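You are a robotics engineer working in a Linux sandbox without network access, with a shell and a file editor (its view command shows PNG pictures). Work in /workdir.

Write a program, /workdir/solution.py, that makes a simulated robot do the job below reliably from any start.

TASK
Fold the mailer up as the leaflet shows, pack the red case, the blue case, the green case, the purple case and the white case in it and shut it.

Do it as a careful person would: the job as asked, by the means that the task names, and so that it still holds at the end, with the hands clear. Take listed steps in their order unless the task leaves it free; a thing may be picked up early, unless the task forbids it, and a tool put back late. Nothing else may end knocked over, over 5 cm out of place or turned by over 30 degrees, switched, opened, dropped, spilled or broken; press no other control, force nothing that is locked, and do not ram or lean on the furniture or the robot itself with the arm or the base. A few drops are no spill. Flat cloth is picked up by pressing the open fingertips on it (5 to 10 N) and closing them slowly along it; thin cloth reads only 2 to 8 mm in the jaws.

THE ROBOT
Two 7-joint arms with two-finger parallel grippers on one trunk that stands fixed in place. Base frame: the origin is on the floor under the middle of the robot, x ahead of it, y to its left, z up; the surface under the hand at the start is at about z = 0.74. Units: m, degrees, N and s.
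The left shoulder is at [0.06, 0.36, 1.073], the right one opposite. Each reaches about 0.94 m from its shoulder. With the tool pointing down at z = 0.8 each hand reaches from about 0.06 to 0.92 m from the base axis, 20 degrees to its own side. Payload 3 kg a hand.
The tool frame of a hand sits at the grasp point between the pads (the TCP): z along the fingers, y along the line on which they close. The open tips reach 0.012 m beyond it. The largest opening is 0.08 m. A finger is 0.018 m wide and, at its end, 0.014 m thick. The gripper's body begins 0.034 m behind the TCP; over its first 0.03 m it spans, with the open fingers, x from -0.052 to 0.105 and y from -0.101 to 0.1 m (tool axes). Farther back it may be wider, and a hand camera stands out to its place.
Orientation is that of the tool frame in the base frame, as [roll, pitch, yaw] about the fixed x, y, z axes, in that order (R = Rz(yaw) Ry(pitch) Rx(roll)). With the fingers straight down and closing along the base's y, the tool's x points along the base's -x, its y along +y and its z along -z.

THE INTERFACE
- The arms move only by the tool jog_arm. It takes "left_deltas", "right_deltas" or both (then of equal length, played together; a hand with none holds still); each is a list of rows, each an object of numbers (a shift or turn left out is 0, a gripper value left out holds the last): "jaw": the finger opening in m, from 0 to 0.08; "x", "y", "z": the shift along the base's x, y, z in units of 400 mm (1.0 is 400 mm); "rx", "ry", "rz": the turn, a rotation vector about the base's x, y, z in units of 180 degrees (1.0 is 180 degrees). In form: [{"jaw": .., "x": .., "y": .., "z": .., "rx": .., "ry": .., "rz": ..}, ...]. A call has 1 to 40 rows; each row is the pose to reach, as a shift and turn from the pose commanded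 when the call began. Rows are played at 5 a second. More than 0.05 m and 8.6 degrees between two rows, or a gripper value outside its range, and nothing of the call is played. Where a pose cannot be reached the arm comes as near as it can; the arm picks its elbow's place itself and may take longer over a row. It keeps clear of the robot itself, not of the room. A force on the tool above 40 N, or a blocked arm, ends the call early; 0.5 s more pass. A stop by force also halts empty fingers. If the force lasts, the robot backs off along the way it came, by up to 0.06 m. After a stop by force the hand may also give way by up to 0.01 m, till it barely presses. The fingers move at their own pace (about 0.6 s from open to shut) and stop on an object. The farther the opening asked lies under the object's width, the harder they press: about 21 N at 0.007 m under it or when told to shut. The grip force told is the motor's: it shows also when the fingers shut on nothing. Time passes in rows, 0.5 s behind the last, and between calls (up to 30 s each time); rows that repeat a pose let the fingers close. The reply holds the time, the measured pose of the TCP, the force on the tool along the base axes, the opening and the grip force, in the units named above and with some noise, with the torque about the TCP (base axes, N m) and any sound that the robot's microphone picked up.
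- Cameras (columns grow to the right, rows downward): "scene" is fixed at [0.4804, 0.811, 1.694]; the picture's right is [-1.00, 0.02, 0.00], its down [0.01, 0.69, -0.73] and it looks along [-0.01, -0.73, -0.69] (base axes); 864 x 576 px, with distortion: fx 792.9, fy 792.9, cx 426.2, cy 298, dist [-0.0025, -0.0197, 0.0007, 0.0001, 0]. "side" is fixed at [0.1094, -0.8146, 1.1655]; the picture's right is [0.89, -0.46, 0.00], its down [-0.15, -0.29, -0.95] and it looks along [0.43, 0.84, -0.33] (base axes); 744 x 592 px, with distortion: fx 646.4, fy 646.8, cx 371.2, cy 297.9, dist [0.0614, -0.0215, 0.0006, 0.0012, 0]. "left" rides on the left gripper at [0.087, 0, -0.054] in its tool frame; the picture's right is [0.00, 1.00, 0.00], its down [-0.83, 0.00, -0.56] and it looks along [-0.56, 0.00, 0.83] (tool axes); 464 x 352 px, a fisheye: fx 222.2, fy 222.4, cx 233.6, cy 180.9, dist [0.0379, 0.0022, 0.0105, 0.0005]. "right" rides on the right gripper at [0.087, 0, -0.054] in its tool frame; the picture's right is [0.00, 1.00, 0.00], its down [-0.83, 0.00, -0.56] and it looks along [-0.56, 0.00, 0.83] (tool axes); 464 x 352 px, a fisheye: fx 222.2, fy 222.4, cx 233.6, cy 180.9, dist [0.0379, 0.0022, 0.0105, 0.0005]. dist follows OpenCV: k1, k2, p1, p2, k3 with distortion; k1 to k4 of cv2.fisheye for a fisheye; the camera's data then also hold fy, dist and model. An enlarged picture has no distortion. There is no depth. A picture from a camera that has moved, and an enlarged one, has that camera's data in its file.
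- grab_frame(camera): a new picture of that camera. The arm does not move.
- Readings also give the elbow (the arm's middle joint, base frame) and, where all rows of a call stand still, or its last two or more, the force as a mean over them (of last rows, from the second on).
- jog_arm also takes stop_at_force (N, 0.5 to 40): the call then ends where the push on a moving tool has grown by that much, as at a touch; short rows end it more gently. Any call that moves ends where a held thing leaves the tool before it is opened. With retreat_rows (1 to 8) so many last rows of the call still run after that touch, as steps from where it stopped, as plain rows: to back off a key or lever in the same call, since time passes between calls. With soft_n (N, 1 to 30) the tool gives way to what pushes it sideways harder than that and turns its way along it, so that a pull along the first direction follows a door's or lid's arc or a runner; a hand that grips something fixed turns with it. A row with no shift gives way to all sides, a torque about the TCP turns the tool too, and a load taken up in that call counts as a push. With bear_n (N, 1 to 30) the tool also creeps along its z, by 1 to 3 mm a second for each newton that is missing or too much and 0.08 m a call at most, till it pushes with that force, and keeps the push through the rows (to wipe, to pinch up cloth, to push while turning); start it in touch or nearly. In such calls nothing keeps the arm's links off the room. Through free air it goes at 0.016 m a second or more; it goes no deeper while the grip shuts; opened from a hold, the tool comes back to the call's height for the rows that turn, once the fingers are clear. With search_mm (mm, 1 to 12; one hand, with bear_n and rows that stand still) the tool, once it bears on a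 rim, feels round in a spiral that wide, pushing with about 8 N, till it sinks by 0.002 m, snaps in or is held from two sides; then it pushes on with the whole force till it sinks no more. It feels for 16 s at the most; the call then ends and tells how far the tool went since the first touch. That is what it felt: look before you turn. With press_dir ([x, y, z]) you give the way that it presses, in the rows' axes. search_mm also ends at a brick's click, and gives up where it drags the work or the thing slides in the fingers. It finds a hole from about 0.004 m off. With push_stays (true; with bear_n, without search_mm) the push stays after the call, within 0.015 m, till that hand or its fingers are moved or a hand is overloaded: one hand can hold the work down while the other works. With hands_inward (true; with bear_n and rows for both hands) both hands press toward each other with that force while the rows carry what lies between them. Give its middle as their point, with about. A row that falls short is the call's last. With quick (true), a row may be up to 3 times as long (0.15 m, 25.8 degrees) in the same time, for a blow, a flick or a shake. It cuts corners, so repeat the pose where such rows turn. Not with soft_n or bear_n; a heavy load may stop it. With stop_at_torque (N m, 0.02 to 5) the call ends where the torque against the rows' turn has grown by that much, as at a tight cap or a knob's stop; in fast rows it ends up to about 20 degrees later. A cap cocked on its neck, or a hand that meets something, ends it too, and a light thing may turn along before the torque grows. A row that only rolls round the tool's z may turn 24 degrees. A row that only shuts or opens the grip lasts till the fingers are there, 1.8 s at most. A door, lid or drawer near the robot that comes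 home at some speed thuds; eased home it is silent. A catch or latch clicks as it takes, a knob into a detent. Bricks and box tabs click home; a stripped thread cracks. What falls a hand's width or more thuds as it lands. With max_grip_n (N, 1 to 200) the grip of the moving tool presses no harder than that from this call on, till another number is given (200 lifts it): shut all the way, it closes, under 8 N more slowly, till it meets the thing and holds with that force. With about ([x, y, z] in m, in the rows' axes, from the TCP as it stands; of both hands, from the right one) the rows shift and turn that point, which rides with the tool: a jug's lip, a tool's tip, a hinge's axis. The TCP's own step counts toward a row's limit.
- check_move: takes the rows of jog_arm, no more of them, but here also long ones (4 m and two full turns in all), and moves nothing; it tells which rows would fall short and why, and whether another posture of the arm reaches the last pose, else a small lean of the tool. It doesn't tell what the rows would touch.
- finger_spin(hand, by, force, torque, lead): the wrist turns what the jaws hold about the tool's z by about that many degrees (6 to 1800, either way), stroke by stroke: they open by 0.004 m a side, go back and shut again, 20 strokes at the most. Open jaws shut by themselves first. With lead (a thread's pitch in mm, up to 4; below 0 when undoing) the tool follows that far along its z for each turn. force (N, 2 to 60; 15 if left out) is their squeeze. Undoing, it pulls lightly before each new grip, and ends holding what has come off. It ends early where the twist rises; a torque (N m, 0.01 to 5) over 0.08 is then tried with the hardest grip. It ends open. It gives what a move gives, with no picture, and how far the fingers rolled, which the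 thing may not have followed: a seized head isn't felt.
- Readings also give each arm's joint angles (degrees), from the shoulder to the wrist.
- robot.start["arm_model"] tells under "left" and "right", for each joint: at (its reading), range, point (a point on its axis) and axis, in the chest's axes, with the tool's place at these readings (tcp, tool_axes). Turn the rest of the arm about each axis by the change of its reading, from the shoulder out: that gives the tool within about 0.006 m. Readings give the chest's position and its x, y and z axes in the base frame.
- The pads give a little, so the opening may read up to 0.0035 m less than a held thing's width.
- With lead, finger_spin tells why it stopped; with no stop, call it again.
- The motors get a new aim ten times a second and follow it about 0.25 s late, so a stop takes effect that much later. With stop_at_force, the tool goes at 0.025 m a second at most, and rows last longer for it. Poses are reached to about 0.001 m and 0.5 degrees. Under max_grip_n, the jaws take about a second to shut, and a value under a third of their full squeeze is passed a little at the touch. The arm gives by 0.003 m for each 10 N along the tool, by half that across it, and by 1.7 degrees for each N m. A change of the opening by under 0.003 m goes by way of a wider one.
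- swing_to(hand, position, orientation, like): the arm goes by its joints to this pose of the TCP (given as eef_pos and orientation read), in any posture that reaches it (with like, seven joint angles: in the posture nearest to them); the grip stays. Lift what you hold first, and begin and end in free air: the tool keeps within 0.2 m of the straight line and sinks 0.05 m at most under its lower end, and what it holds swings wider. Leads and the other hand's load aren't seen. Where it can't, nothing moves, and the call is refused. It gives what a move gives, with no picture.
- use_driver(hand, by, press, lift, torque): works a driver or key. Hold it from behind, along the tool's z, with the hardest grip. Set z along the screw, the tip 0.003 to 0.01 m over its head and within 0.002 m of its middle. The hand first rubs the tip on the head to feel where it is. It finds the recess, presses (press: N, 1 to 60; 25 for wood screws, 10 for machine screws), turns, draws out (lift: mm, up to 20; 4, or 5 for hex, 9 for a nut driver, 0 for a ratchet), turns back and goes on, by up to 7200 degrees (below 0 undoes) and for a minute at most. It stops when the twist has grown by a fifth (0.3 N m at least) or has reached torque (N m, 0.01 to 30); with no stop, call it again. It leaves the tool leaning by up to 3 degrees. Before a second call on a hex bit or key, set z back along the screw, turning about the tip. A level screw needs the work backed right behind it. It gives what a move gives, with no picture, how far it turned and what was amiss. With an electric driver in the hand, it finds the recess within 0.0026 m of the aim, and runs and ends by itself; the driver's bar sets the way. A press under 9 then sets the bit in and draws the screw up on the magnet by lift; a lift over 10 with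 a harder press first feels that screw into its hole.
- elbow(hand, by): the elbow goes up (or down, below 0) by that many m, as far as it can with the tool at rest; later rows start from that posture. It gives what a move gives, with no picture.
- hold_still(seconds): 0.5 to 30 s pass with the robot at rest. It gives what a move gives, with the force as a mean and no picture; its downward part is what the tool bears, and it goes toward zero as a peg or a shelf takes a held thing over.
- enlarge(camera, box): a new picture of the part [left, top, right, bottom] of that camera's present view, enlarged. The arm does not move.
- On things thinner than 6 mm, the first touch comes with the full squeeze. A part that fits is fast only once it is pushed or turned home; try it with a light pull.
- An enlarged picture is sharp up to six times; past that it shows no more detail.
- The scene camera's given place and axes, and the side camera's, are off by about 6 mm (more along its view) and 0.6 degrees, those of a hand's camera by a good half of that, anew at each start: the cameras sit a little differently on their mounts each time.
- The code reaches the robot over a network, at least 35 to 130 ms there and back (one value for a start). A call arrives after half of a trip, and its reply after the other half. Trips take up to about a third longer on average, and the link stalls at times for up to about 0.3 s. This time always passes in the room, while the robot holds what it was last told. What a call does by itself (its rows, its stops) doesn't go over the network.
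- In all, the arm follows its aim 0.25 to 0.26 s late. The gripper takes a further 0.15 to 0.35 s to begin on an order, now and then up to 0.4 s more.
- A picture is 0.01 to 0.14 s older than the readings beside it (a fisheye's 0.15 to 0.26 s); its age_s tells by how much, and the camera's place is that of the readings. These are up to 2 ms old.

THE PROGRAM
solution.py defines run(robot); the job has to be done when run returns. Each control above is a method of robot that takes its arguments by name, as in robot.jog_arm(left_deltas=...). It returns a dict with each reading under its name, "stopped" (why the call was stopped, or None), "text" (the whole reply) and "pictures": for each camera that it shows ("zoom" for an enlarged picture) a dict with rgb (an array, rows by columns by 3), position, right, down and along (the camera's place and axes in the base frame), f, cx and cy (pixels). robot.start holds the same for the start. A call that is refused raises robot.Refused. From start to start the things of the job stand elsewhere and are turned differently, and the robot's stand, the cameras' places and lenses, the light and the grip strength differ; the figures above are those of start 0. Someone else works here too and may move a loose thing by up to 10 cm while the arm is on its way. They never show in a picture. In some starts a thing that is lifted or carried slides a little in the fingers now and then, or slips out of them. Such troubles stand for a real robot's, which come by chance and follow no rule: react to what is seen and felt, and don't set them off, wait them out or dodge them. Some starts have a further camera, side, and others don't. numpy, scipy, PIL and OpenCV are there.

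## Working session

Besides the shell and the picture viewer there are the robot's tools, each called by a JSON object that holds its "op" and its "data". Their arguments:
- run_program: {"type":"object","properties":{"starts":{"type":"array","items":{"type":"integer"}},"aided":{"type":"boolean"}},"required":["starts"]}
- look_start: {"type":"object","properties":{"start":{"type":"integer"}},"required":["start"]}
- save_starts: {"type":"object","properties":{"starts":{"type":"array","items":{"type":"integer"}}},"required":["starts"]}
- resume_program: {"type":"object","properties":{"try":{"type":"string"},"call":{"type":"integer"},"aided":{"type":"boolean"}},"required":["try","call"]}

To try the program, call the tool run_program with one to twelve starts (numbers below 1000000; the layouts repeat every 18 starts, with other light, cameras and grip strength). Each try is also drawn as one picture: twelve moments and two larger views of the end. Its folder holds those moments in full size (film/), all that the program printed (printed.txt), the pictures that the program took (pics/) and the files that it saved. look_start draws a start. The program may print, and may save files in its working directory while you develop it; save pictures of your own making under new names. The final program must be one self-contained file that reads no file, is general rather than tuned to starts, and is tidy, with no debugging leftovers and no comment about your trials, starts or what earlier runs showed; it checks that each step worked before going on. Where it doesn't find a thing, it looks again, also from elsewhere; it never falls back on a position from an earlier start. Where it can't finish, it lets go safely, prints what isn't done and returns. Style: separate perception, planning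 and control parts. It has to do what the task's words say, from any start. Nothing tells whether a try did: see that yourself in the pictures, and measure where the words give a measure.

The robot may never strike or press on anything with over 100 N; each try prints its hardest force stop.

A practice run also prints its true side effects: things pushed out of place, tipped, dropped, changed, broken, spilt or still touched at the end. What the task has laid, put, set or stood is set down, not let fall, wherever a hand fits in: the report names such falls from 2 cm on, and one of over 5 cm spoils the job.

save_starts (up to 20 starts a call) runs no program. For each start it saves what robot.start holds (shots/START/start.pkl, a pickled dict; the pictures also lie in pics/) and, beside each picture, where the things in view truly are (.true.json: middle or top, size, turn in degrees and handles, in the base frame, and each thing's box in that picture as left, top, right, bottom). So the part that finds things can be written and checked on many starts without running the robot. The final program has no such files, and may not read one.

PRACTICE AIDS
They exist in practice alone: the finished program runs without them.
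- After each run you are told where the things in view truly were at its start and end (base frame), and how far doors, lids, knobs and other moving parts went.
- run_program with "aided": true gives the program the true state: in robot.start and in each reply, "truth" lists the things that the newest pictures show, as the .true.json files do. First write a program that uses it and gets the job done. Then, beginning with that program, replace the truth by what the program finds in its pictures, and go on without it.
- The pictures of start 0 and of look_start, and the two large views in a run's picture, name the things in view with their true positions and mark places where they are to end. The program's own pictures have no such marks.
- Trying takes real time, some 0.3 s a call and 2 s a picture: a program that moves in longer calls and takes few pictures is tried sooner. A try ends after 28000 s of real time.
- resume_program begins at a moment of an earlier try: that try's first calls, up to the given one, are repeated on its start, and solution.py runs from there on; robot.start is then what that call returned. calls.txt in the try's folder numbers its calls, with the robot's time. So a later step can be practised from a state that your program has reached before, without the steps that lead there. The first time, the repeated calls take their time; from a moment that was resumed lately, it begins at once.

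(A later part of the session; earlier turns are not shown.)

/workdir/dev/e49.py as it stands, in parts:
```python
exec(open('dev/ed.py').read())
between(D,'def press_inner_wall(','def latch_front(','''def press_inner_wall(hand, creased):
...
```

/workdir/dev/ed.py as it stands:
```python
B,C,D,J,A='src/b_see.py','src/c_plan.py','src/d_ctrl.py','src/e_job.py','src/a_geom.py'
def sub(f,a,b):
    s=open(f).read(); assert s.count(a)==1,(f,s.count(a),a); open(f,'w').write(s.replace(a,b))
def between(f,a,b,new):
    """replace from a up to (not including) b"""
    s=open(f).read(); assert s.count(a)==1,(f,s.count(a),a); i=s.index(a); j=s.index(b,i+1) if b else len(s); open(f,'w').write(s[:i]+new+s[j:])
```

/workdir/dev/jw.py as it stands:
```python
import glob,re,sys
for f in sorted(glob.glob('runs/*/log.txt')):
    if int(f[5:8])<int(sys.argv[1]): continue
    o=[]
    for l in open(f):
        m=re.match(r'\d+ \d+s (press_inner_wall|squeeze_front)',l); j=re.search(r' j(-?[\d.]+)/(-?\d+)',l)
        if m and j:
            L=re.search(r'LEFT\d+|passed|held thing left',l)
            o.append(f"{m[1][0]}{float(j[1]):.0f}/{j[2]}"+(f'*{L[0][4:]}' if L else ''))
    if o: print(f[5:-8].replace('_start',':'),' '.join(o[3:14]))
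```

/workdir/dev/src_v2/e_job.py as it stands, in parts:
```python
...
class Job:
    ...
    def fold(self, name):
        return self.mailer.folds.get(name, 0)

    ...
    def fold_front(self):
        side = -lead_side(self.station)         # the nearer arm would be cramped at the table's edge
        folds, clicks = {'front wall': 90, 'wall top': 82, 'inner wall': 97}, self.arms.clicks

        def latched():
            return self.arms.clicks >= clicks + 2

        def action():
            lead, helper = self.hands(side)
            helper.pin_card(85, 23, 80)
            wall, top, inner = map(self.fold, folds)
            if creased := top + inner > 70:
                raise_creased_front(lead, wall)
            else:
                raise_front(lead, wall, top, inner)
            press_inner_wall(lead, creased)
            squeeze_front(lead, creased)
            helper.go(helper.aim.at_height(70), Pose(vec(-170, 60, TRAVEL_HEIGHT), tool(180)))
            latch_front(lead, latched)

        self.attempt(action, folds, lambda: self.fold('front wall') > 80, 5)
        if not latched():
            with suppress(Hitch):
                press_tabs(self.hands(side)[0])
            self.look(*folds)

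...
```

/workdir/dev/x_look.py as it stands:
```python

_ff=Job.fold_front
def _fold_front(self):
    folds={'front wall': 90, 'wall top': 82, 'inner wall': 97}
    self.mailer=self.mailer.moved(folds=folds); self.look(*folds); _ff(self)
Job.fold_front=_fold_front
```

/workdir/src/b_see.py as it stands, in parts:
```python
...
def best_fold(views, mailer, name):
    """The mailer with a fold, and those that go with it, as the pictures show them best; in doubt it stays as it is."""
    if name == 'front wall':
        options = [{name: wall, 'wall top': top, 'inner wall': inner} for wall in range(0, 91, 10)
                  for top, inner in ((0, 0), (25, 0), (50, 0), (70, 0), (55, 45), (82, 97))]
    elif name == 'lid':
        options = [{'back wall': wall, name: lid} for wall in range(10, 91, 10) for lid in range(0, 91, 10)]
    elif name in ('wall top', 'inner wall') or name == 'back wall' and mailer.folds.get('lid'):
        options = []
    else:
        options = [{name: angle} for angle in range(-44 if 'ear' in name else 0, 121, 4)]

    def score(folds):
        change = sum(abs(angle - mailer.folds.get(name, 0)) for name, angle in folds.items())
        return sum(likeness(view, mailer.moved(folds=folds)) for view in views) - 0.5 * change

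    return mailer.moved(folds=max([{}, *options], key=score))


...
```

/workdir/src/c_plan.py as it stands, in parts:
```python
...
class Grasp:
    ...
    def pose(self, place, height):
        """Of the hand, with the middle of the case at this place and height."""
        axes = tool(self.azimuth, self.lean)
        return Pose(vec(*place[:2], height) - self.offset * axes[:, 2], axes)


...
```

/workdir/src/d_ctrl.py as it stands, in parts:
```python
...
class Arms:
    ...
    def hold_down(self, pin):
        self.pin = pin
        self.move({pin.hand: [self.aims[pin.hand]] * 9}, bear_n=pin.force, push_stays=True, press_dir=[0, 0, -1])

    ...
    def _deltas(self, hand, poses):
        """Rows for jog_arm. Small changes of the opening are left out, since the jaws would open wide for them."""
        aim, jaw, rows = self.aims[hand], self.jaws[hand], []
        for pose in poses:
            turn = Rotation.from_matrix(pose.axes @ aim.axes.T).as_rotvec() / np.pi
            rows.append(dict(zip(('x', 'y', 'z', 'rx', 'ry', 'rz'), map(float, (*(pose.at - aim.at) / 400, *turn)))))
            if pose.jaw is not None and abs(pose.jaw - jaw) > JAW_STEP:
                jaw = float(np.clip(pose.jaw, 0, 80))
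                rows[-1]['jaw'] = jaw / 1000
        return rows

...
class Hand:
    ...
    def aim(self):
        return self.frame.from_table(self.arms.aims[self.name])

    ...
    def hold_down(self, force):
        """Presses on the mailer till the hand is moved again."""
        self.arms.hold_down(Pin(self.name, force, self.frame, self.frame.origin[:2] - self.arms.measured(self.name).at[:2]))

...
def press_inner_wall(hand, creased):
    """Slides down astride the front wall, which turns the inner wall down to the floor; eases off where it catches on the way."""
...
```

```bash
cd /workdir; ./lg 105 4 | sed -E 's/\|[lr] y[0-9.]+ (F[0-9]+) /\1/' | cut -c1-150
```

```text
== 105_start110
#### 4 folding and latching the front wall (call 140, 378 s)
  FIT 2v matched 0.99 cpu 0.5 err [ 1.3 -0.7  0.3] fw=50/53 wt=50/57 iw=37/24
145 385s swing_elbow<pin J[[-45, 29, 69, 132, -32, 38, -43], [20, -9, 15, 151, 3, 38, -58]] | 
147 389s descend<lower |l -64,84.7,19.9 F-0,0,0 j79.9/0 | 
148 391s feel_for<touch |l -65,85.2,16.4 F0,-1,-0 j79.9/0 |  touch
149 394s hold_down<hold_down |l -65,85.6,16.2 F-2,-4,21 j79.7/0 | 
151 398s descend<lower F22|r 62,-68.7,56.1 F1,-1,0 j79.9/0 | 
152 402s raise_creased_front<fold_front F23|r 62,-36.5,66.8 F0,-4,-1 j79.9/0 | fw=86 fe+=89
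153 405s raise_creased_front<fold_front F22|r 62,-59.3,48.5 F-0,-2,2 j19.9/1 | fw=84 wt=60 M1.0,0.9,-89 t0
154 406s raise_creased_front<fold_front F22|r 62,-54.0,49.8 F1,-2,4 j19.7/0 | wt=76 iw=26
155 408s go_then_grip<press_inner_wall F23|r 62,-50.7,46.6 F1,-0,4 j19.8/0 | fw=86 wt=88 iw=30
156 410s go_then_grip<press_inner_wall F22|r 61,-48.6,42.6 F1,0,5 j20.0/1 | wt=97 iw=34
157 411s go_then_grip<press_inner_wall F22|r 61,-47.6,39.2 F-2,-1,7 j20.8/3 | fw=88 iw=40
158 413s go_then_grip<press_inner_wall F24|r 61,-46.5,36.0 F1,-3,8 j21.3/4 | iw=44
159 414s go_then_grip<press_inner_wall F25|r 62,-46.3,29.2 F0,0,8 j21.0/4 | iw=53
160 416s go_then_grip<press_inner_wall F24|r 61,-46.1,25.5 F2,1,14 j21.8/6 | 
161 418s go_then_grip<squeeze_front F22|r 61,-46.5,25.4 F-1,7,13 j21.7/6 | iw=56
162 419s grip<go_then_grip F22|r 61,-47.7,25.2 F-1,5,13 j19.8/24 | iw=60
163 421s squeeze_front<fold_front F22|r 61,-47.8,25.2 F0,6,18 j20.0/22 | 
164 423s squeeze_front<fold_front F22|r 61,-48.6,25.5 F-2,12,17 j19.4/22 | wt=94 iw=63
165 424s squeeze_front<fold_front F22|r 60,-48.4,25.5 F-3,8,15 j19.4/22 | 
166 427s squeeze_front<fold_front F23|r 60,-49.8,25.6 F-3,13,14 j19.2/22 | iw=66 M0.2,-1.5,-90 t0
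167 429s squeeze_front<fold_front F22|r 60,-49.2,25.6 F-3,4,20 j18.9/28 | wt=90 iw=70
168 431s squeeze_front<fold_front F24|r 60,-52.2,25.6 F-7,14,10 j17.2/25 | wt=85 iw=78
  PRINT Looking again: the inner wall did not come up against the front wall
169 434s grip<let_go F23|r 392,-9.6,26.8 F1,0,1 j35.8/1 | wt=80 iw=68
170 436s let_go<fold_front F22|r 385,-12.3,109.1 F-1,-0,0 j35.2/0 | wt=58 iw=44 fe+=87
174 443s swing_elbow<raise_elbows J[[27, -10, 0, 158, 0, 32, -63], [-54, 26, 90, 145, -41, 42, -21]] | 
175 446s swing_elbow<raise_elbows J[[27, -10, 0, 158, 0, 32, -63], [30, -1, 9, 148, 0, 34, -51]] | 
  FIT 2v matched 0.98 cpu 0.5 err [ 1.3 -0.2 -0.4] fw=50/53 wt=54/58 iw=49/44
177 452s swing_elbow<pin J[[-44, 29, 69, 132, -32, 38, -43], [28, -10, 7, 152, 2, 38, -56]] | 
179 456s descend<lower |l -64,85.1,21.1 F0,-0,0 j80.0/0 | 
180 458s feel_for<touch |l -64,84.9,16.3 F1,-0,1 j80.0/0 |  touch
181 461s hold_down<hold_down |l -64,84.5,16.0 F-3,-6,21 j80.0/0 | 
183 465s descend<lower F24|r 62,-68.5,57.2 F-0,-1,0 j80.0/0 | 
184 470s raise_creased_front<fold_front F23|r 63,-38.1,67.2 F1,-3,-1 j80.0/0 | fw=83 fe+=89
185 472s raise_creased_front<fold_front F24|r 62,-60.5,49.5 F0,-2,0 j20.4/2 |  M1.2,1.0,-89 t0
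186 474s raise_creased_front<fold_front F23|r 62,-55.1,49.4 F1,-1,2 j20.3/0 | wt=66
187 475s go_then_grip<press_inner_wall F24|r 61,-51.6,47.7 F0,-1,3 j20.3/0 | wt=73 iw=49
188 477s go_then_grip<press_inner_wall F24|r 61,-49.5,41.6 F-1,-1,4 j20.3/1 | fw=86 wt=84 iw=56
189 478s go_then_grip<press_inner_wall F24|r 61,-48.9,38.0 F1,-1,5 j20.6/2 | iw=61
190 480s go_then_grip<press_inner_wall F24|r 61,-47.5,34.6 F-1,-1,4 j20.6/1 | fw=89 wt=88
191 482s go_then_grip<press_inner_wall F24|r 62,-47.7,27.8 F0,-1,3 j20.5/2 | wt=92 iw=65
192 483s go_then_grip<press_inner_wall F24|r 61,-47.2,23.2 F1,-1,7 j21.3/4 | 
193 484s go_then_grip<press_inner_wall F24|r 61,-47.0,21.6 F-1,0,10 j21.6/5 | 
194 486s go_then_grip<squeeze_front F24|r 61,-47.6,22.0 F-2,8,8 j21.5/4 | 
195 488s grip<go_then_grip F24|r 60,-49.3,22.0 F-1,5,8 j18.0/14 | wt=82 iw=82
196 490s squeeze_front<fold_front F24|r 60,-51.9,22.8 F-4,4,8 j12.1/22 | wt=70 iw=104
197 492s squeeze_front<fold_front F24|r 60,-53.0,22.6 F-3,4,11 j9.0/26 | iw=109
198 493s fold_front<_fold_front |l -170,57.7,168.5 F-0,-1,0 j80.0/0 |r y-53.8 F12 | fe-=90
199 495s latch_front<fold_front |r 61,-53.5,21.3 F0,-3,14 j9.3/15 | wt=80 iw=100 heard: click, click
200 496s latch_front<fold_front |r 61,-53.1,21.3 F1,-3,9 j9.3/14 | 
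201 498s grip<latch_front |r 61,-53.1,21.3 F0,0,0 j24.4/0 | 
202 500s latch_front<fold_front |r 62,-28.4,22.6 F-0,-0,-0 j80.0/0 | 
206 507s swing_elbow<raise_elbows J[[29, -9, -1, 158, 0, 32, -62], [-59, 11, 96, 147, -19, 35, -37]] | 
207 511s swing_elbow<raise_elbows J[[29, -9, -1, 158, -1, 32, -62], [35, -2, 4, 148, 0, 34, -51]] | 
  FIT 2v matched 0.99 cpu 0.5 err [ 2.  -0.3  0. ] fw=87/89 wt=81/80 iw=97/98
```

```bash
cd /workdir; cat > dev/e50.py <<'EOF'
exec(open('dev/ed.py').read())
sub(J,'''            press_inner_wall(lead, creased)
''','''            helper.hold_down(13)
            press_inner_wall(lead, creased)
''')
sub(J,"self.fold('front wall') > 80, 5)","self.fold('front wall') > 80, 7)")
sub(B,"(70, 0), (55, 45), (82, 97))","(70, 0), (57, 25), (55, 45), (48, 65), (82, 97))")
EOF
python3 dev/e50.py; ./mk dev 4 100_start108 4 dev/x_look.py
```

```text
resume /workdir/runs/100_start108 call 149
```

{"op": "resume_program", "data": {"try": "099_start108", "call": 190, "aided": true}}

```text
start 108: the program ran to its end; ended at 525 s after 43 calls; force stops 1, the hardest at 40 N; side effects: none; picture: runs/106_start108/film.png
truly, at the start (base frame, m): mailer middle [0.489, -0.114, 0.741], turned -69.0 degrees; red case middle [0.492, 0.09, 0.753], turned -16.0 degrees; mailer inside top [0.49, -0.113, 0.743], turned -69.0 degrees; blue case middle [0.728, 0.063, 0.753], turned -87.0 degrees; green case middle [0.41, 0.102, 0.753], turned -126.0 degrees; purple case middle [0.701, -0.251, 0.753], turned 151.0 degrees; white case middle [0.586, -0.291, 0.753], turned -14.0 degrees; mailer right front ear middle [0.459, -0.248, 0.741], turned to 0.0 degrees (shut 90.0, open 0.0); mailer right side middle [0.53, -0.222, 0.741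], turned to 0.0 degrees (shut 90.0, open 0.0); mailer right back ear middle [0.599, -0.194, 0.741], turned to 0.0 degrees (shut 90.0, open 0.0); mailer front wall middle [0.418, -0.141, 0.741], turned to -0.0 degrees (shut 90.0, open 0.0); mailer wall top middle [0.398, -0.149, 0.741], turned to -0.0 degrees (shut 90.0, open 0.0); mailer inner wall middle [0.378, -0.157, 0.741], turned to -0.0 degrees (shut 90.0, open 0.0); wooden cloth tray middle [0.564, -0.42, 0.76], turned -90.0 degrees; mailer back wall middle [0.559, -0.087, 0.741], turned to -0.0 degrees (shut 90.0, open 0.0); mailer left lid wing middle [0.589, 0.037, 0.741], turned to 0.0 degrees (shut 90.0, open 0.0)
truly, at the end (base frame, m): mailer middle [0.442, -0.069, 0.741], turned -91.0 degrees; red case middle [0.488, 0.12, 0.753], turned -1.0 degrees; mailer inside top [0.444, -0.069, 0.743], turned -91.0 degrees; blue case middle [0.728, 0.063, 0.753], turned -87.0 degrees; green case middle [0.388, 0.13, 0.753], turned -90.0 degrees; purple case middle [0.701, -0.251, 0.753], turned 151.0 degrees; white case middle [0.586, -0.291, 0.753], turned -14.0 degrees; mailer right side middle [0.441, -0.165, 0.76], turned to 91.1 degrees (shut 90.0, open 0.0); mailer left side middle [0.444, 0.027, 0.76], turned to 91.3 degrees (shut 90.0, open 0.0); mailer wall top middle [0.389, -0.068, 0.779], turned to 80.1 degrees (shut 90.0, open 0.0); mailer right back ear middle [0.494, -0.145, 0.759], turned to 89.9 degrees (shut 90.0, open 0.0); mailer left back ear middle [0.498, 0.005, 0.759], turned to 88.0 degrees (shut 90.0, open 0.0); mailer inner wall middle [0.393, -0.068, 0.762], turned to 98.6 degrees (shut 90.0, open 0.0); mailer front wall middle [0.386, -0.068, 0.76], turned to 89.3 degrees (shut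 90.0, open 0.0); mailer back wall middle [0.518, -0.07, 0.741], turned to 0.0 degrees (shut 90.0, open 0.0); mailer right lid wing middle [0.588, -0.177, 0.742], turned to 0.3 degrees (shut 90.0, open 0.0)
truly, parts that move: mailer right front ear turns from 90 (shut) to 0 (open) degrees: 0 at the start, 0 to 0 on the way, 0 at the end; mailer right side turns from 90 (shut) to 0 (open) degrees: 0 at the start, 0 to 91.4 on the way, 91.1 at the end; mailer right back ear turns from 90 (shut) to 0 (open) degrees: 0 at the start, 0 to 90 on the way, 89.9 at the end; mailer front wall turns from 90 (shut) to 0 (open) degrees: -0 at the start, -0 to 90 on the way, 89.3 at the end; mailer wall top turns from 90 (shut) to 0 (open) degrees: -0 at the start, -0 to 80.5 on the way, 80.1 at the end; mailer inner wall turns from 90 (shut) to 0 (open) degrees: -0 at the start, -0 to 110.1 on the way, 98.6 at the end; mailer back wall turns from 90 (shut) to 0 (open) degrees: -0 at the start, -0 to 2.4 on the way, 0 at the end; mailer left lid wing turns from 90 (shut) to 0 (open) degrees: 0 at the start, 0 to 0.3 on the way, 0.3 at the end
```

```bash
cd /workdir; ./lg 106 4 | sed -E 's/\|[lr] y[0-9.]+ (F[0-9]+) /\1/' | cut -c1-150
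```

```text
== 106_start108
#### 4 folding and latching the front wall (call 149, 443 s)
  FIT 2v matched 0.99 cpu 0.5 err [-1.  -0.2 -0. ] fe+=92/-99 fe-=87/-99 be-=94/88 fw=52/53 wt=50/57 iw=65/61
154 451s swing_elbow<pin J[[-1, -10, 38, 149, 10, 39, -61], [-49, 27, 72, 135, -32, 38, -43]] | 
156 455s descend<lower |r -65,85.3,20.0 F-0,-1,-1 j79.6/0 | 
157 457s feel_for<touch |r -65,85.1,16.5 F-1,-0,0 j79.6/0 |  touch
158 460s hold_down<hold_down |r -65,85.4,16.1 F-3,-5,21 j79.5/0 | 
160 464s descend<lower |l 62,-67.8,58.7 F-0,-0,0 j80.0/0 F24| 
161 468s raise_creased_front<fold_front |l 61,-36.9,68.0 F1,-3,-2 j80.1/1 F23| fw=86
162 470s raise_creased_front<fold_front |l 62,-60.1,49.5 F0,-2,1 j20.3/0 F23| fw=82 M1.8,2.1,-92 t0
163 473s raise_creased_front<fold_front |l 62,-54.1,49.5 F1,-2,0 j19.8/1 F23| 
164 475s hold_down<hold_down |l y-54.1 F2 |r -65,85.1,16.1 F0,3,14 j79.5/0 | 
165 477s go_then_grip<press_inner_wall |l 62,-52.0,47.1 F-0,-1,2 j19.8/1 F13| wt=64
166 479s go_then_grip<press_inner_wall |l 62,-49.2,41.7 F-0,-2,3 j20.0/2 F12| fw=85 wt=71 iw=72
167 480s go_then_grip<press_inner_wall |l 62,-47.7,37.4 F0,-1,3 j19.8/2 F12| fw=88 wt=74 iw=74
168 482s go_then_grip<press_inner_wall |l 63,-47.0,33.0 F-0,-1,3 j19.8/2 F13| wt=77 iw=76
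169 484s go_then_grip<press_inner_wall |l 62,-46.1,32.9 F4,-3,18 j19.9/2 F13| fw=90
170 487s press_inner_wall<fold_front |l 62,-54.3,52.1 F0,-2,-1 j19.8/1 F13| fw=80 wt=58 iw=62 bw=2 M0.7,1.5,-92 t2
171 488s go_then_grip<press_inner_wall |l 62,-51.6,47.0 F0,-2,2 j19.6/1 F12| fw=83 wt=64 bw=0 M1.7,1.3,-92 t0
172 490s go_then_grip<press_inner_wall |l 62,-48.4,41.6 F-1,-1,2 j19.8/2 F14| fw=87 wt=71 iw=71
173 492s go_then_grip<press_inner_wall |l 62,-47.6,37.3 F1,-1,3 j19.8/1 F12| wt=74 iw=74
174 493s go_then_grip<press_inner_wall |l 62,-47.6,33.6 F0,-1,3 j19.8/2 F12| wt=77
175 495s go_then_grip<press_inner_wall |l 62,-47.3,27.9 F0,-2,3 j19.8/2 F12| wt=79 iw=80
176 497s go_then_grip<press_inner_wall |l 63,-47.2,21.4 F0,-2,3 j19.8/1 F12| iw=82
177 498s go_then_grip<press_inner_wall |l 63,-47.0,18.7 F-0,1,2 j19.5/1 F12| 
178 500s go_then_grip<squeeze_front |l 63,-49.2,18.6 F-1,4,2 j19.9/2 F13| iw=85
179 502s grip<go_then_grip |l 63,-51.5,18.2 F-1,1,3 j13.9/0 F12| fw=90 wt=70 iw=107 LEFT3
180 503s squeeze_front<fold_front |l 63,-52.8,18.4 F4,-0,3 j8.8/44 F13| 
181 505s fold_front<_fold_front |l y-52.4 F3 |r -171,59.6,167.9 F-1,-0,0 j79.6/0 |  M0.0,0.8,-91 t0
182 507s latch_front<fold_front |l 62,-52.5,18.2 F2,-2,12 j9.3/14 | wt=73
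183 508s latch_front<fold_front |l 61,-52.5,17.7 F4,-2,14 j9.3/14 | wt=78 iw=103
184 510s latch_front<fold_front |l 61,-52.4,17.4 F3,-2,14 j9.4/14 | wt=80 iw=100 heard: click, click
185 511s latch_front<fold_front |l 61,-52.7,17.4 F1,0,-0 j9.4/14 | 
186 512s grip<latch_front |l 61,-52.6,17.4 F-0,0,0 j24.4/0 | 
187 514s latch_front<fold_front |l 62,-27.6,23.0 F-0,0,0 j79.9/0 | 
191 521s swing_elbow<raise_elbows J[[-50, 0, 91, 146, 0, 34, -48], [-98, 23, 117, 158, -34, 37, -40]] | 
192 525s swing_elbow<raise_elbows J[[-50, 0, 91, 146, 0, 34, -48], [26, -12, -1, 160, 0, 31, -65]] | 
  FIT 2v matched 0.99 cpu 0.6 err [-0.1 -0.3 -0.2] fe+=92/-99 fe-=87/-99 be-=94/88 fw=89/89 wt=81/80 iw=97/99
```

```bash
cd /workdir; cat > dev/e51.py <<'EOF'
exec(open('dev/ed.py').read())
sub(D,'''            rows.append(dict(zip(('x', 'y', 'z', 'rx', 'ry', 'rz'), map(float, (*(pose.at - aim.at) / 400, *turn)))))
''','''            changes = zip(('x', 'y', 'z', 'rx', 'ry', 'rz'), (*(pose.at - aim.at) / 400, *turn))
            rows.append({key: float(change) for key, change in changes if abs(change) > 1e-9} or {'x': 0.0})
''')
EOF
cp src/d_ctrl.py /tmp/d_ctrl_before51.py; python3 dev/e51.py; ./mk dev 4
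```

```text
(no output)
```

{"op": "run_program", "data": {"starts": [64,110,108,100,54,37], "aided": true}}

```text
start 64: the program ran to its end; ended at 410 s after 183 calls; force stops 0; side effects: none; picture: runs/107_start64/film.png
truly, at the start (base frame, m): mailer middle [0.6, -0.054, 0.741], turned -79.0 degrees; red case middle [0.487, 0.157, 0.753], turned 23.0 degrees; mailer inside top [0.601, -0.053, 0.743], turned -79.0 degrees; blue case middle [0.717, 0.18, 0.753], turned 103.0 degrees; green case middle [0.788, 0.208, 0.753], turned -72.0 degrees; purple case middle [0.496, -0.229, 0.753], turned -119.0 degrees; white case middle [0.822, -0.175, 0.753], turned -138.0 degrees; mailer right front ear middle [0.548, -0.181, 0.741], turned to 0.0 degrees (shut 90.0, open 0.0); mailer right side middle [0.622, -0.167, 0.741], turned to 0.0 degrees (shut 90.0, open 0.0); mailer inner wall middle [0.483, -0.077, 0.741], turned to -0.0 degrees (shut 90.0, open 0.0); mailer wall top middle [0.504, -0.073, 0.741], turned to -0.0 degrees (shut 90.0, open 0.0); mailer front wall middle [0.526, -0.068, 0.741], turned to -0.0 degrees (shut 90.0, open 0.0); wooden cloth tray middle [0.614, -0.37, 0.76], turned -90.0 degrees; mailer right back ear middle [0.695, -0.152, 0.741], turned to 0.0 degrees (shut 90.0, open 0.0); claw ring pattern middle [0.611, 0.437, 0.766], turned -99.0 degrees; mailer back wall middle [0.674, -0.039, 0.741], turned to -0.0 degrees (shut 90.0, open 0.0)
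truly, at the end (base frame, m): mailer middle [0.485, -0.015, 0.741], turned -90.0 degrees; red case middle [0.487, 0.157, 0.753], turned 23.0 degrees; mailer inside top [0.486, -0.015, 0.743], turned -90.0 degrees; blue case middle [0.717, 0.18, 0.753], turned 103.0 degrees; green case middle [0.788, 0.208, 0.753], turned -72.0 degrees; purple case middle [0.496, -0.229, 0.753], turned -119.0 degrees; white case middle [0.822, -0.175, 0.753], turned -138.0 degrees; mailer right side middle [0.484, -0.112, 0.76], turned to 90.0 degrees (shut 90.0, open 0.0); mailer left side middle [0.485, 0.081, 0.76], turned to 91.7 degrees (shut 90.0, open 0.0); mailer right front ear middle [0.431, -0.089, 0.76], turned to 89.5 degrees (shut 90.0, open 0.0); mailer left front ear middle [0.432, 0.058, 0.759], turned to 89.5 degrees (shut 90.0, open 0.0); mailer wall top middle [0.431, -0.015, 0.779], turned to 80.3 degrees (shut 90.0, open 0.0); mailer right back ear middle [0.539, -0.091, 0.76], turned to 86.2 degrees (shut 90.0, open 0.0); mailer left back ear middle [0.539, 0.059, 0.759], turned to 88.4 degrees (shut 90.0, open 0.0); mailer inner wall middle [0.435, -0.015, 0.762], turned to 98.4 degrees (shut 90.0, open 0.0); mailer front wall middle [0.428, -0.015, 0.76], turned to 89.3 degrees (shut 90.0, open 0.0)
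truly, parts that move: mailer right front ear turns from 90 (shut) to 0 (open) degrees: 0 at the start, -41.1 to 148.3 on the way, 89.5 at the end; mailer right side turns from 90 (shut) to 0 (open) degrees: 0 at the start, 0 to 149.3 on the way, 90 at the end; mailer inner wall turns from 90 (shut) to 0 (open) degrees: -0 at the start, -0.3 to 107.5 on the way, 98.4 at the end; mailer wall top turns from 90 (shut) to 0 (open) degrees: -0 at the start, -0.6 to 99 on the way, 80.3 at the end; mailer front wall turns from 90 (shut) to 0 (open) degrees: -0 at the start, -0 to 91.4 on the way, 89.3 at the end; mailer right back ear turns from 90 (shut) to 0 (open) degrees: 0 at the start, -41.1 to 149.3 on the way, 86.2 at the end; mailer back wall turns from 90 (shut) to 0 (open) degrees: -0 at the start, -0.1 to 1.4 on the way, 0 at the end; mailer left side turns from 90 (shut) to 0 (open) degrees: 0 at the start, 0 to 157.5 on the way, 91.7 at the end
Looking again: the finger slipped over the edge of the card

start 110: the program ran to its end; ended at 382 s after 165 calls; force stops 0; side effects: none; picture: runs/107_start110/film.png
truly, at the start (base frame, m): mailer middle [0.475, 0.051, 0.741], turned -59.0 degrees; red case middle [0.431, 0.257, 0.753], turned 66.0 degrees; mailer inside top [0.477, 0.052, 0.743], turned -59.0 degrees; blue case middle [0.532, 0.301, 0.753], turned 43.0 degrees; green case middle [0.66, 0.266, 0.753], turned 142.0 degrees; purple case middle [0.492, -0.165, 0.753], turned 76.0 degrees; white case middle [0.705, -0.128, 0.753], turned -162.0 degrees; mailer right side middle [0.535, -0.048, 0.741], turned to 0.0 degrees (shut 90.0, open 0.0); mailer right front ear middle [0.469, -0.087, 0.741], turned to 0.0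 degrees (shut 90.0, open 0.0); mailer right back ear middle [0.598, -0.009, 0.741], turned to 0.0 degrees (shut 90.0, open 0.0); claw ring pattern middle [0.561, 0.487, 0.766], turned -99.0 degrees; mailer left lid wing middle [0.548, 0.217, 0.741], turned to 0.0 degrees (shut 90.0, open 0.0); wooden cloth tray middle [0.564, -0.32, 0.76], turned -90.0 degrees; mailer right lid wing middle [0.656, 0.036, 0.741], turned to 0.0 degrees (shut 90.0, open 0.0); mailer front wall middle [0.411, 0.012, 0.741], turned to -0.0 degrees (shut 90.0, open 0.0); mailer left back ear middle [0.48, 0.188, 0.741], turned to 0.0 degrees (shut 90.0, open 0.0)
truly, at the end (base frame, m): mailer middle [0.443, 0.049, 0.741], turned -91.0 degrees; red case middle [0.431, 0.257, 0.753], turned 66.0 degrees; mailer inside top [0.444, 0.049, 0.743], turned -91.0 degrees; blue case middle [0.532, 0.301, 0.753], turned 43.0 degrees; green case middle [0.66, 0.266, 0.753], turned 142.0 degrees; purple case middle [0.492, -0.165, 0.753], turned 76.0 degrees; white case middle [0.705, -0.128, 0.753], turned -162.0 degrees; mailer right side middle [0.441, -0.047, 0.76], turned to 91.5 degrees (shut 90.0, open 0.0); mailer left side middle [0.444, 0.145, 0.76], turned to 90.8 degrees (shut 90.0, open 0.0); mailer left front ear middle [0.39, 0.123, 0.76], turned to 89.5 degrees (shut 90.0, open 0.0); mailer right front ear middle [0.388, -0.024, 0.759], turned to 89.5 degrees (shut 90.0, open 0.0); mailer wall top middle [0.389, 0.05, 0.779], turned to 80.6 degrees (shut 90.0, open 0.0); mailer right back ear middle [0.495, -0.027, 0.759], turned to 88.2 degrees (shut 90.0, open 0.0); mailer left back ear middle [0.496, 0.123, 0.76], turned to 91.5 degrees (shut 90.0, open 0.0); mailer inner wall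 middle [0.393, 0.049, 0.762], turned to 98.1 degrees (shut 90.0, open 0.0); mailer front wall middle [0.386, 0.05, 0.76], turned to 89.2 degrees (shut 90.0, open 0.0)
truly, parts that move: mailer right side turns from 90 (shut) to 0 (open) degrees: 0 at the start, 0 to 155.8 on the way, 91.5 at the end; mailer right front ear turns from 90 (shut) to 0 (open) degrees: 0 at the start, -64.2 to 151.5 on the way, 89.5 at the end; mailer right back ear turns from 90 (shut) to 0 (open) degrees: 0 at the start, -64.1 to 152.7 on the way, 88.2 at the end; mailer left lid wing turns from 90 (shut) to 0 (open) degrees: 0 at the start, 0 to 0.2 on the way, 0.2 at the end; mailer right lid wing turns from 90 (shut) to 0 (open) degrees: 0 at the start, 0 to 0.2 on the way, 0.2 at the end; mailer front wall turns from 90 (shut) to 0 (open) degrees: -0 at the start, -0 to 91.5 on the way, 89.2 at the end; mailer left back ear turns from 90 (shut) to 0 (open) degrees: 0 at the start, -72.7 to 157.9 on the way, 91.5 at the end; mailer lid turns from 90 (shut) to 0 (open) degrees: -0 at the start, -0.1 to -0 on the way, -0 at the end

start 108: the program ran to its end; ended at 565 s after 247 calls; force stops 0; side effects: none; picture: runs/107_start108/film.png
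truly, at the start (base frame, m): mailer middle [0.489, -0.114, 0.741], turned -69.0 degrees; red case middle [0.492, 0.09, 0.753], turned -16.0 degrees; mailer inside top [0.49, -0.113, 0.743], turned -69.0 degrees; blue case middle [0.728, 0.063, 0.753], turned -87.0 degrees; green case middle [0.41, 0.102, 0.753], turned -126.0 degrees; purple case middle [0.701, -0.251, 0.753], turned 151.0 degrees; white case middle [0.586, -0.291, 0.753], turned -14.0 degrees; mailer right front ear middle [0.459, -0.248, 0.741], turned to 0.0 degrees (shut 90.0, open 0.0); mailer right side middle [0.53, -0.222, 0.741], turned to 0.0 degrees (shut 90.0, open 0.0); mailer right back ear middle [0.599, -0.194, 0.741], turned to 0.0 degrees (shut 90.0, open 0.0); mailer front wall middle [0.418, -0.141, 0.741], turned to -0.0 degrees (shut 90.0, open 0.0); mailer wall top middle [0.398, -0.149, 0.741], turned to -0.0 degrees (shut 90.0, open 0.0); mailer inner wall middle [0.378, -0.157, 0.741], turned to -0.0 degrees (shut 90.0, open 0.0); wooden cloth tray middle [0.564, -0.42, 0.76], turned -90.0 degrees; mailer back wall middle [0.559, -0.087, 0.741], turned to -0.0 degrees (shut 90.0, open 0.0); mailer left lid wing middle [0.589, 0.037, 0.741], turned to 0.0 degrees (shut 90.0, open 0.0)
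truly, at the end (base frame, m): mailer middle [0.448, -0.071, 0.741], turned -88.0 degrees; red case middle [0.505, 0.102, 0.753], turned 0.0 degrees; mailer inside top [0.449, -0.071, 0.743], turned -88.0 degrees; blue case middle [0.728, 0.063, 0.753], turned -87.0 degrees; green case middle [0.41, 0.102, 0.753], turned -126.0 degrees; purple case middle [0.701, -0.251, 0.753], turned 151.0 degrees; white case middle [0.586, -0.291, 0.753], turned -14.0 degrees; mailer left side middle [0.445, 0.024, 0.76], turned to 91.8 degrees (shut 90.0, open 0.0); mailer left front ear middle [0.392, 0.0, 0.759], turned to 89.5 degrees (shut 90.0, open 0.0); mailer right side middle [0.451, -0.167, 0.76], turned to 91.6 degrees (shut 90.0, open 0.0); mailer right front ear middle [0.396, -0.146, 0.759], turned to 89.5 degrees (shut 90.0, open 0.0); mailer wall top middle [0.394, -0.073, 0.779], turned to 80.4 degrees (shut 90.0, open 0.0); mailer left back ear middle [0.499, 0.005, 0.759], turned to 88.6 degrees (shut 90.0, open 0.0); mailer right back ear middle [0.5, -0.145, 0.759], turned to 98.1 degrees (shut 90.0, open 0.0); mailer inner wall middle [0.398, -0.073, 0.762], turned to 98.4 degrees (shut 90.0, open 0.0); mailer front wall middle [0.391, -0.073, 0.76], turned to 89.3 degrees (shut 90.0, open 0.0)
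truly, parts that move: mailer right front ear turns from 90 (shut) to 0 (open) degrees: 0 at the start, -64.5 to 152.8 on the way, 89.5 at the end; mailer right side turns from 90 (shut) to 0 (open) degrees: 0 at the start, 0 to 155.9 on the way, 91.6 at the end; mailer right back ear turns from 90 (shut) to 0 (open) degrees: 0 at the start, -64.4 to 169.5 on the way, 98.1 at the end; mailer front wall turns from 90 (shut) to 0 (open) degrees: -0 at the start, -0 to 91.7 on the way, 89.3 at the end; mailer wall top turns from 90 (shut) to 0 (open) degrees: -0 at the start, -0.1 to 99.3 on the way, 80.4 at the end; mailer inner wall turns from 90 (shut) to 0 (open) degrees: -0 at the start, -0 to 110.4 on the way, 98.4 at the end; mailer back wall turns from 90 (shut) to 0 (open) degrees: -0 at the start, -0 to 2.9 on the way, 0.1 at the end; mailer left lid wing turns from 90 (shut) to 0 (open) degrees: 0 at the start, 0 to 0 on the way, 0 at the end
Looking again: the finger slipped over the edge of the card
Looking again: the inner wall did not come up against the front wall

start 100: the program ran to its end; ended at 451 s after 195 calls; force stops 0; side effects: none; picture: runs/107_start100/film.png
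truly, at the start (base frame, m): mailer middle [0.6, -0.054, 0.741], turned -79.0 degrees; red case middle [0.487, 0.157, 0.753], turned 23.0 degrees; mailer inside top [0.601, -0.054, 0.743], turned -79.0 degrees; blue case middle [0.717, 0.18, 0.753], turned 103.0 degrees; green case middle [0.788, 0.208, 0.753], turned -72.0 degrees; purple case middle [0.496, -0.229, 0.753], turned -119.0 degrees; white case middle [0.822, -0.175, 0.753], turned -138.0 degrees; mailer right front ear middle [0.548, -0.181, 0.741], turned to 0.0 degrees (shut 90.0, open 0.0); mailer right side middle [0.622, -0.167, 0.741], turned to 0.0 degrees (shut 90.0, open 0.0); wooden cloth tray middle [0.614, -0.37, 0.76], turned -90.0 degrees; mailer inner wall middle [0.483, -0.077, 0.741], turned to -0.0 degrees (shut 90.0, open 0.0); mailer wall top middle [0.504, -0.073, 0.741], turned to -0.0 degrees (shut 90.0, open 0.0); mailer front wall middle [0.526, -0.069, 0.741], turned to -0.0 degrees (shut 90.0, open 0.0); mailer right back ear middle [0.695, -0.152, 0.741], turned to 0.0 degrees (shut 90.0, open 0.0); claw ring pattern middle [0.611, 0.437, 0.766], turned -99.0 degrees; casting flask middle [0.784, 0.43, 0.816], turned 90.0 degrees
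truly, at the end (base frame, m): mailer middle [0.501, -0.011, 0.741], turned -90.0 degrees; red case middle [0.487, 0.183, 0.753], turned 0.0 degrees; mailer inside top [0.502, -0.011, 0.743], turned -90.0 degrees; blue case middle [0.717, 0.18, 0.753], turned 103.0 degrees; green case middle [0.788, 0.208, 0.753], turned -72.0 degrees; purple case middle [0.496, -0.229, 0.753], turned -119.0 degrees; white case middle [0.822, -0.175, 0.753], turned -138.0 degrees; mailer right side middle [0.501, -0.107, 0.76], turned to 91.9 degrees (shut 90.0, open 0.0); mailer left side middle [0.501, 0.085, 0.76], turned to 90.9 degrees (shut 90.0, open 0.0); mailer right front ear middle [0.448, -0.085, 0.759], turned to 89.5 degrees (shut 90.0, open 0.0); mailer left front ear middle [0.447, 0.062, 0.76], turned to 89.5 degrees (shut 90.0, open 0.0); mailer right back ear middle [0.552, -0.086, 0.759], turned to 96.5 degrees (shut 90.0, open 0.0); mailer wall top middle [0.447, -0.011, 0.779], turned to 80.8 degrees (shut 90.0, open 0.0); mailer left back ear middle [0.552, 0.064, 0.759], turned to 94.7 degrees (shut 90.0, open 0.0); mailer inner wall middle [0.451, -0.011, 0.761], turned to 97.9 degrees (shut 90.0, open 0.0); mailer front wall middle [0.444, -0.011, 0.76], turned to 89.2 degrees (shut 90.0, open 0.0)
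truly, parts that move: mailer right front ear turns from 90 (shut) to 0 (open) degrees: 0 at the start, -64.5 to 150.7 on the way, 89.5 at the end; mailer right side turns from 90 (shut) to 0 (open) degrees: 0 at the start, 0 to 155.9 on the way, 91.9 at the end; mailer inner wall turns from 90 (shut) to 0 (open) degrees: -0 at the start, -0.5 to 108 on the way, 97.9 at the end; mailer wall top turns from 90 (shut) to 0 (open) degrees: -0 at the start, -0.2 to 99.1 on the way, 80.8 at the end; mailer front wall turns from 90 (shut) to 0 (open) degrees: -0 at the start, -0 to 91.6 on the way, 89.2 at the end; mailer right back ear turns from 90 (shut) to 0 (open) degrees: 0 at the start, -64.4 to 167.2 on the way, 96.5 at the end; mailer left side turns from 90 (shut) to 0 (open) degrees: 0 at the start, 0 to 157.2 on the way, 90.9 at the end; mailer left back ear turns from 90 (shut) to 0 (open) degrees: 0 at the start, -68.6 to 163.6 on the way, 94.7 at the end

start 54: the program ran to its end; ended at 415 s after 184 calls; force stops 0; side effects: none; picture: runs/107_start54/film.png
truly, at the start (base frame, m): mailer middle [0.489, -0.114, 0.741], turned -69.0 degrees; red case middle [0.492, 0.09, 0.753], turned -16.0 degrees; mailer inside top [0.49, -0.113, 0.743], turned -69.0 degrees; blue case middle [0.728, 0.063, 0.753], turned -87.0 degrees; green case middle [0.41, 0.102, 0.753], turned -126.0 degrees; purple case middle [0.701, -0.251, 0.753], turned 151.0 degrees; white case middle [0.586, -0.291, 0.753], turned -14.0 degrees; wooden cloth tray middle [0.564, -0.42, 0.76], turned -90.0 degrees; mailer right front ear middle [0.459, -0.248, 0.741], turned to 0.0 degrees (shut 90.0, open 0.0); mailer right side middle [0.53, -0.222,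 0.741], turned to 0.0 degrees (shut 90.0, open 0.0); mailer right back ear middle [0.599, -0.194, 0.741], turned to 0.0 degrees (shut 90.0, open 0.0); mailer front wall middle [0.418, -0.141, 0.741], turned to -0.0 degrees (shut 90.0, open 0.0); mailer wall top middle [0.398, -0.149, 0.741], turned to -0.0 degrees (shut 90.0, open 0.0); mailer right lid wing middle [0.664, -0.159, 0.741], turned to 0.0 degrees (shut 90.0, open 0.0); mailer inner wall middle [0.378, -0.157, 0.741], turned to -0.0 degrees (shut 90.0, open 0.0); mailer back wall middle [0.559, -0.087, 0.741], turned to -0.0 degrees (shut 90.0, open 0.0)
truly, at the end (base frame, m): mailer middle [0.437, -0.071, 0.741], turned -90.0 degrees; red case middle [0.497, 0.12, 0.753], turned 0.0 degrees; mailer inside top [0.438, -0.071, 0.743], turned -90.0 degrees; blue case middle [0.728, 0.063, 0.753], turned -87.0 degrees; green case middle [0.398, 0.12, 0.753], turned 180.0 degrees; purple case middle [0.701, -0.251, 0.753], turned 151.0 degrees; white case middle [0.586, -0.291, 0.753], turned -14.0 degrees; mailer left side middle [0.436, 0.025, 0.76], turned to 91.9 degrees (shut 90.0, open 0.0); mailer right side middle [0.437, -0.167, 0.76], turned to 91.9 degrees (shut 90.0, open 0.0); mailer left front ear middle [0.383, 0.002, 0.759], turned to 89.5 degrees (shut 90.0, open 0.0); mailer right front ear middle [0.383, -0.144, 0.759], turned to 89.5 degrees (shut 90.0, open 0.0); mailer wall top middle [0.383, -0.071, 0.779], turned to 80.9 degrees (shut 90.0, open 0.0); mailer left back ear middle [0.491, 0.004, 0.759], turned to 87.1 degrees (shut 90.0, open 0.0); mailer right back ear middle [0.491, -0.145, 0.759], turned to 88.6 degrees (shut 90.0, open 0.0); mailer inner wall middle [0.387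, -0.071, 0.761], turned to 97.8 degrees (shut 90.0, open 0.0); mailer front wall middle [0.38, -0.071, 0.76], turned to 89.2 degrees (shut 90.0, open 0.0)
truly, parts that move: mailer right front ear turns from 90 (shut) to 0 (open) degrees: 0 at the start, -65.3 to 151.9 on the way, 89.5 at the end; mailer right side turns from 90 (shut) to 0 (open) degrees: 0 at the start, 0 to 156.2 on the way, 91.9 at the end; mailer right back ear turns from 90 (shut) to 0 (open) degrees: 0 at the start, -65.3 to 153.5 on the way, 88.6 at the end; mailer front wall turns from 90 (shut) to 0 (open) degrees: -0 at the start, -0 to 91.6 on the way, 89.2 at the end; mailer wall top turns from 90 (shut) to 0 (open) degrees: -0 at the start, -0 to 99.4 on the way, 80.9 at the end; mailer right lid wing turns from 90 (shut) to 0 (open) degrees: 0 at the start, 0 to 0.2 on the way, 0.2 at the end; mailer inner wall turns from 90 (shut) to 0 (open) degrees: -0 at the start, -0 to 100.3 on the way, 97.8 at the end; mailer back wall turns from 90 (shut) to 0 (open) degrees: -0 at the start, -0 to 2.4 on the way, 0 at the end

start 37: the program ran to its end; ended at 454 s after 195 calls; force stops 0; side effects: none; picture: runs/107_start37/film.png
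truly, at the start (base frame, m): mailer middle [0.562, 0.04, 0.741], turned -105.0 degrees; red case middle [0.412, 0.189, 0.753], turned -14.0 degrees; mailer inside top [0.564, 0.04, 0.743], turned -105.0 degrees; blue case middle [0.744, 0.205, 0.753], turned -24.0 degrees; green case middle [0.631, 0.214, 0.753], turned -130.0 degrees; purple case middle [0.65, -0.189, 0.753], turned 41.0 degrees; white case middle [0.568, -0.203, 0.753], turned -154.0 degrees; mailer left front ear middle [0.518, 0.171, 0.741], turned to 0.0 degrees (shut 90.0, open 0.0); mailer left side middle [0.591, 0.152, 0.741], turned to 0.0 degrees (shut 90.0, open 0.0); mailer inner wall middle [0.447, 0.07, 0.741], turned to -0.0 degrees (shut 90.0, open 0.0); mailer wall top middle [0.468, 0.065, 0.741], turned to -0.0 degrees (shut 90.0, open 0.0); mailer right side middle [0.533, -0.071, 0.741], turned to 0.0 degrees (shut 90.0, open 0.0); mailer front wall middle [0.489, 0.059, 0.741], turned to -0.0 degrees (shut 90.0, open 0.0); mailer right back ear middle [0.605, -0.09, 0.741], turned to 0.0 degrees (shut 90.0, open 0.0); mailer right front ear middle [0.459, -0.051, 0.741], turned to 0.0 degrees (shut 90.0, open 0.0); mailer left back ear middle [0.663, 0.132, 0.741], turned to 0.0 degrees (shut 90.0, open 0.0)
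truly, at the end (base frame, m): mailer middle [0.444, 0.002, 0.741], turned -93.0 degrees; red case middle [0.412, 0.189, 0.753], turned -14.0 degrees; mailer inside top [0.445, 0.001, 0.743], turned -93.0 degrees; blue case middle [0.744, 0.205, 0.753], turned -24.0 degrees; green case middle [0.659, 0.219, 0.753], turned 89.0 degrees; purple case middle [0.65, -0.189, 0.753], turned 41.0 degrees; white case middle [0.568, -0.203, 0.753], turned -154.0 degrees; mailer right side middle [0.438, -0.094, 0.76], turned to 91.9 degrees (shut 90.0, open 0.0); mailer right front ear middle [0.386, -0.068, 0.759], turned to 89.5 degrees (shut 90.0, open 0.0); mailer left front ear middle [0.395, 0.078, 0.759], turned to 89.5 degrees (shut 90.0, open 0.0); mailer left side middle [0.449, 0.097, 0.76], turned to 91.9 degrees (shut 90.0, open 0.0); mailer right back ear middle [0.493, -0.076, 0.759], turned to 87.3 degrees (shut 90.0, open 0.0); mailer wall top middle [0.39, 0.005, 0.779], turned to 80.3 degrees (shut 90.0, open 0.0); mailer left back ear middle [0.499, 0.073, 0.759], turned to 96.5 degrees (shut 90.0, open 0.0); mailer inner wall middle [0.394, 0.004, 0.762], turned to 98.4 degrees (shut 90.0, open 0.0); mailer front wall middle [0.387, 0.005, 0.76], turned to 89.3 degrees (shut 90.0, open 0.0)
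truly, parts that move: mailer left front ear turns from 90 (shut) to 0 (open) degrees: 0 at the start, -68.1 to 153.4 on the way, 89.5 at the end; mailer left side turns from 90 (shut) to 0 (open) degrees: 0 at the start, 0 to 157.1 on the way, 91.9 at the end; mailer inner wall turns from 90 (shut) to 0 (open) degrees: -0 at the start, -0.2 to 108.5 on the way, 98.4 at the end; mailer wall top turns from 90 (shut) to 0 (open) degrees: -0 at the start, -0.2 to 99.5 on the way, 80.3 at the end; mailer right side turns from 90 (shut) to 0 (open) degrees: 0 at the start, 0 to 157.1 on the way, 91.9 at the end; mailer front wall turns from 90 (shut) to 0 (open) degrees: -0 at the start, -0 to 91.7 on the way, 89.3 at the end; mailer right back ear turns from 90 (shut) to 0 (open) degrees: 0 at the start, -68.2 to 151.6 on the way, 87.3 at the end; mailer right front ear turns from 90 (shut) to 0 (open) degrees: 0 at the start, -68.2 to 153.2 on the way, 89.5 at the end
```

```bash
cd /workdir; sed -i "s/(press_inner_wall|squeeze_front)/(?:go_then_grip<)?(press_inner_wall|squeeze_front|grip<go_then)/; s/o\[3:14\]/o[3:22]/" dev/jw.py; python3 dev/jw.py 107;  ./lg 107_start64 4 | sed -E 's/\|[lr] y[0-9.]+ (F[0-9]+) /\1/' | cut -c1-150 | sed -n 16,42p
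```

```text
107:100 p34/0 p34/0 g32/3 p32/3 p31/2 s31/2*4 g27/3*3 s27/2 g24/9 s24/6 g22/13 s22/12 g18/14 s9/27
107:108 p34/0 p34/1 g30/2 p31/8 p31/8 s30/0*4 g26/0 s27/4 g25/22 s25/22 g24/41 s24/41 g24/40 s24/40 s24/39 s24/39 s24/38 s24/38 s23/37
107:110 p34/0 p34/0 g32/5 p31/4 p31/2 s31/2*3 s31/2 g27/3 s27/2 g25/11 s24/10 g23/18 s22/15 g19/17 s9/28
107:37 p34/0 p34/0 g31/4 p30/2*5 p30/1 p30/2 s30/2 g26/1*3 s27/2 g23/11 s23/11 g20/16 s19/8 g15/5 s9/35
107:54 p34/1 p34/1 g30/3 p30/2 p30/2 s31/2*3 s30/1 g27/1*3 s27/2 g23/9 s23/9 g20/13 s19/12 g14/0*3 s9/34
107:64 p34/0 p34/0 g23/8*3 p45/1 p31/8 s31/2*3 s31/2 g27/2 s27/3 g24/11 s24/10 g21/14 s21/13 g16/12 s9/27
152 356s raise_front<fold_front |l 61,-46.8,54.3 F0,-3,3 j33.5/0 F22| wt=70 iw=5
153 359s hold_down<hold_down |l y-46.4 F3 |r -64,84.8,16.0 F-0,2,14 j79.9/1 | 
154 361s go_then_grip<press_inner_wall |l 62,-43.1,47.8 F-1,-0,5 j34.0/0 F13| wt=87 iw=8 fe-=92
155 362s go_then_grip<press_inner_wall |l 62,-41.3,43.0 F-1,-1,5 j33.5/0 F12| wt=98 iw=11
156 364s go_then_grip<press_inner_wall |l 62,-39.6,38.6 F-0,-1,7 j33.5/0 F13| iw=17
157 366s go_then_grip<press_inner_wall |l 62,-39.5,34.8 F-0,-0,7 j33.6/0 F13| iw=23
158 367s go_then_grip<press_inner_wall |l 62,-39.6,29.0 F1,1,6 j34.0/0 F13| iw=32
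159 369s grip<go_then_grip |l 63,-43.2,28.6 F-0,-1,7 j23.4/8 F13| iw=48 LEFT3
160 372s go_then_grip<press_inner_wall |l 62,-40.9,19.8 F0,0,3 j44.9/1 F13| fw=86 wt=94 iw=35 fe-=89
161 374s go_then_grip<press_inner_wall |l 61,-42.7,16.7 F1,-2,4 j31.2/8 F13| wt=97 iw=49 M0.7,0.4,-90 t0
162 375s go_then_grip<squeeze_front |l 61,-42.9,17.3 F-0,2,2 j30.6/2 F13| iw=52 LEFT3
163 376s go_then_grip<squeeze_front |l 62,-44.1,17.1 F-2,3,1 j30.7/2 F13| 
164 378s grip<go_then_grip |l 62,-45.0,16.4 F-1,2,0 j26.9/2 F13| iw=56
165 379s go_then_grip<squeeze_front |l 62,-46.1,16.4 F-2,5,-0 j26.8/3 F14| 
166 381s grip<go_then_grip |l 62,-46.4,16.9 F-0,1,1 j24.1/11 F13| iw=62
167 382s go_then_grip<squeeze_front |l 62,-47.7,16.8 F-3,6,0 j24.1/10 F15| wt=95 M0.3,-0.6,-90 t0
168 384s grip<go_then_grip |l 62,-47.9,18.0 F-2,3,2 j20.8/14 F14| wt=87 iw=75
169 386s go_then_grip<squeeze_front |l 62,-49.1,17.7 F-2,6,1 j20.7/13 F14| 
170 388s grip<go_then_grip |l 62,-50.6,18.0 F-1,3,2 j16.2/12 F14| wt=76 iw=93
171 390s squeeze_front<fold_front |l 62,-52.7,17.3 F-0,0,3 j9.1/27 F13| fw=90 wt=73 iw=108
172 392s fold_front |l y-53.4 F4 |r -170,60.1,170.4 F-0,0,-0 j79.6/0 | fe+=90
173 393s latch_front<fold_front |l 62,-52.9,17.2 F2,-1,7 j9.3/14 | 
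174 394s latch_front<fold_front |l 62,-53.0,16.7 F3,-2,14 j9.3/15 | wt=79 iw=101
175 396s latch_front<fold_front |l 62,-53.1,16.0 F3,-2,14 j9.4/11 |  heard: click, click
176 396s latch_front<fold_front |l 63,-52.7,16.0 F-0,0,-0 j9.4/11 |  M0.3,1.4,-90 t0
177 398s grip<latch_front |l 63,-52.6,15.9 F-0,-0,0 j24.4/0 | iw=98
178 400s latch_front<fold_front |l 62,-28.4,21.2 F-0,0,-0 j79.7/0 | 
```

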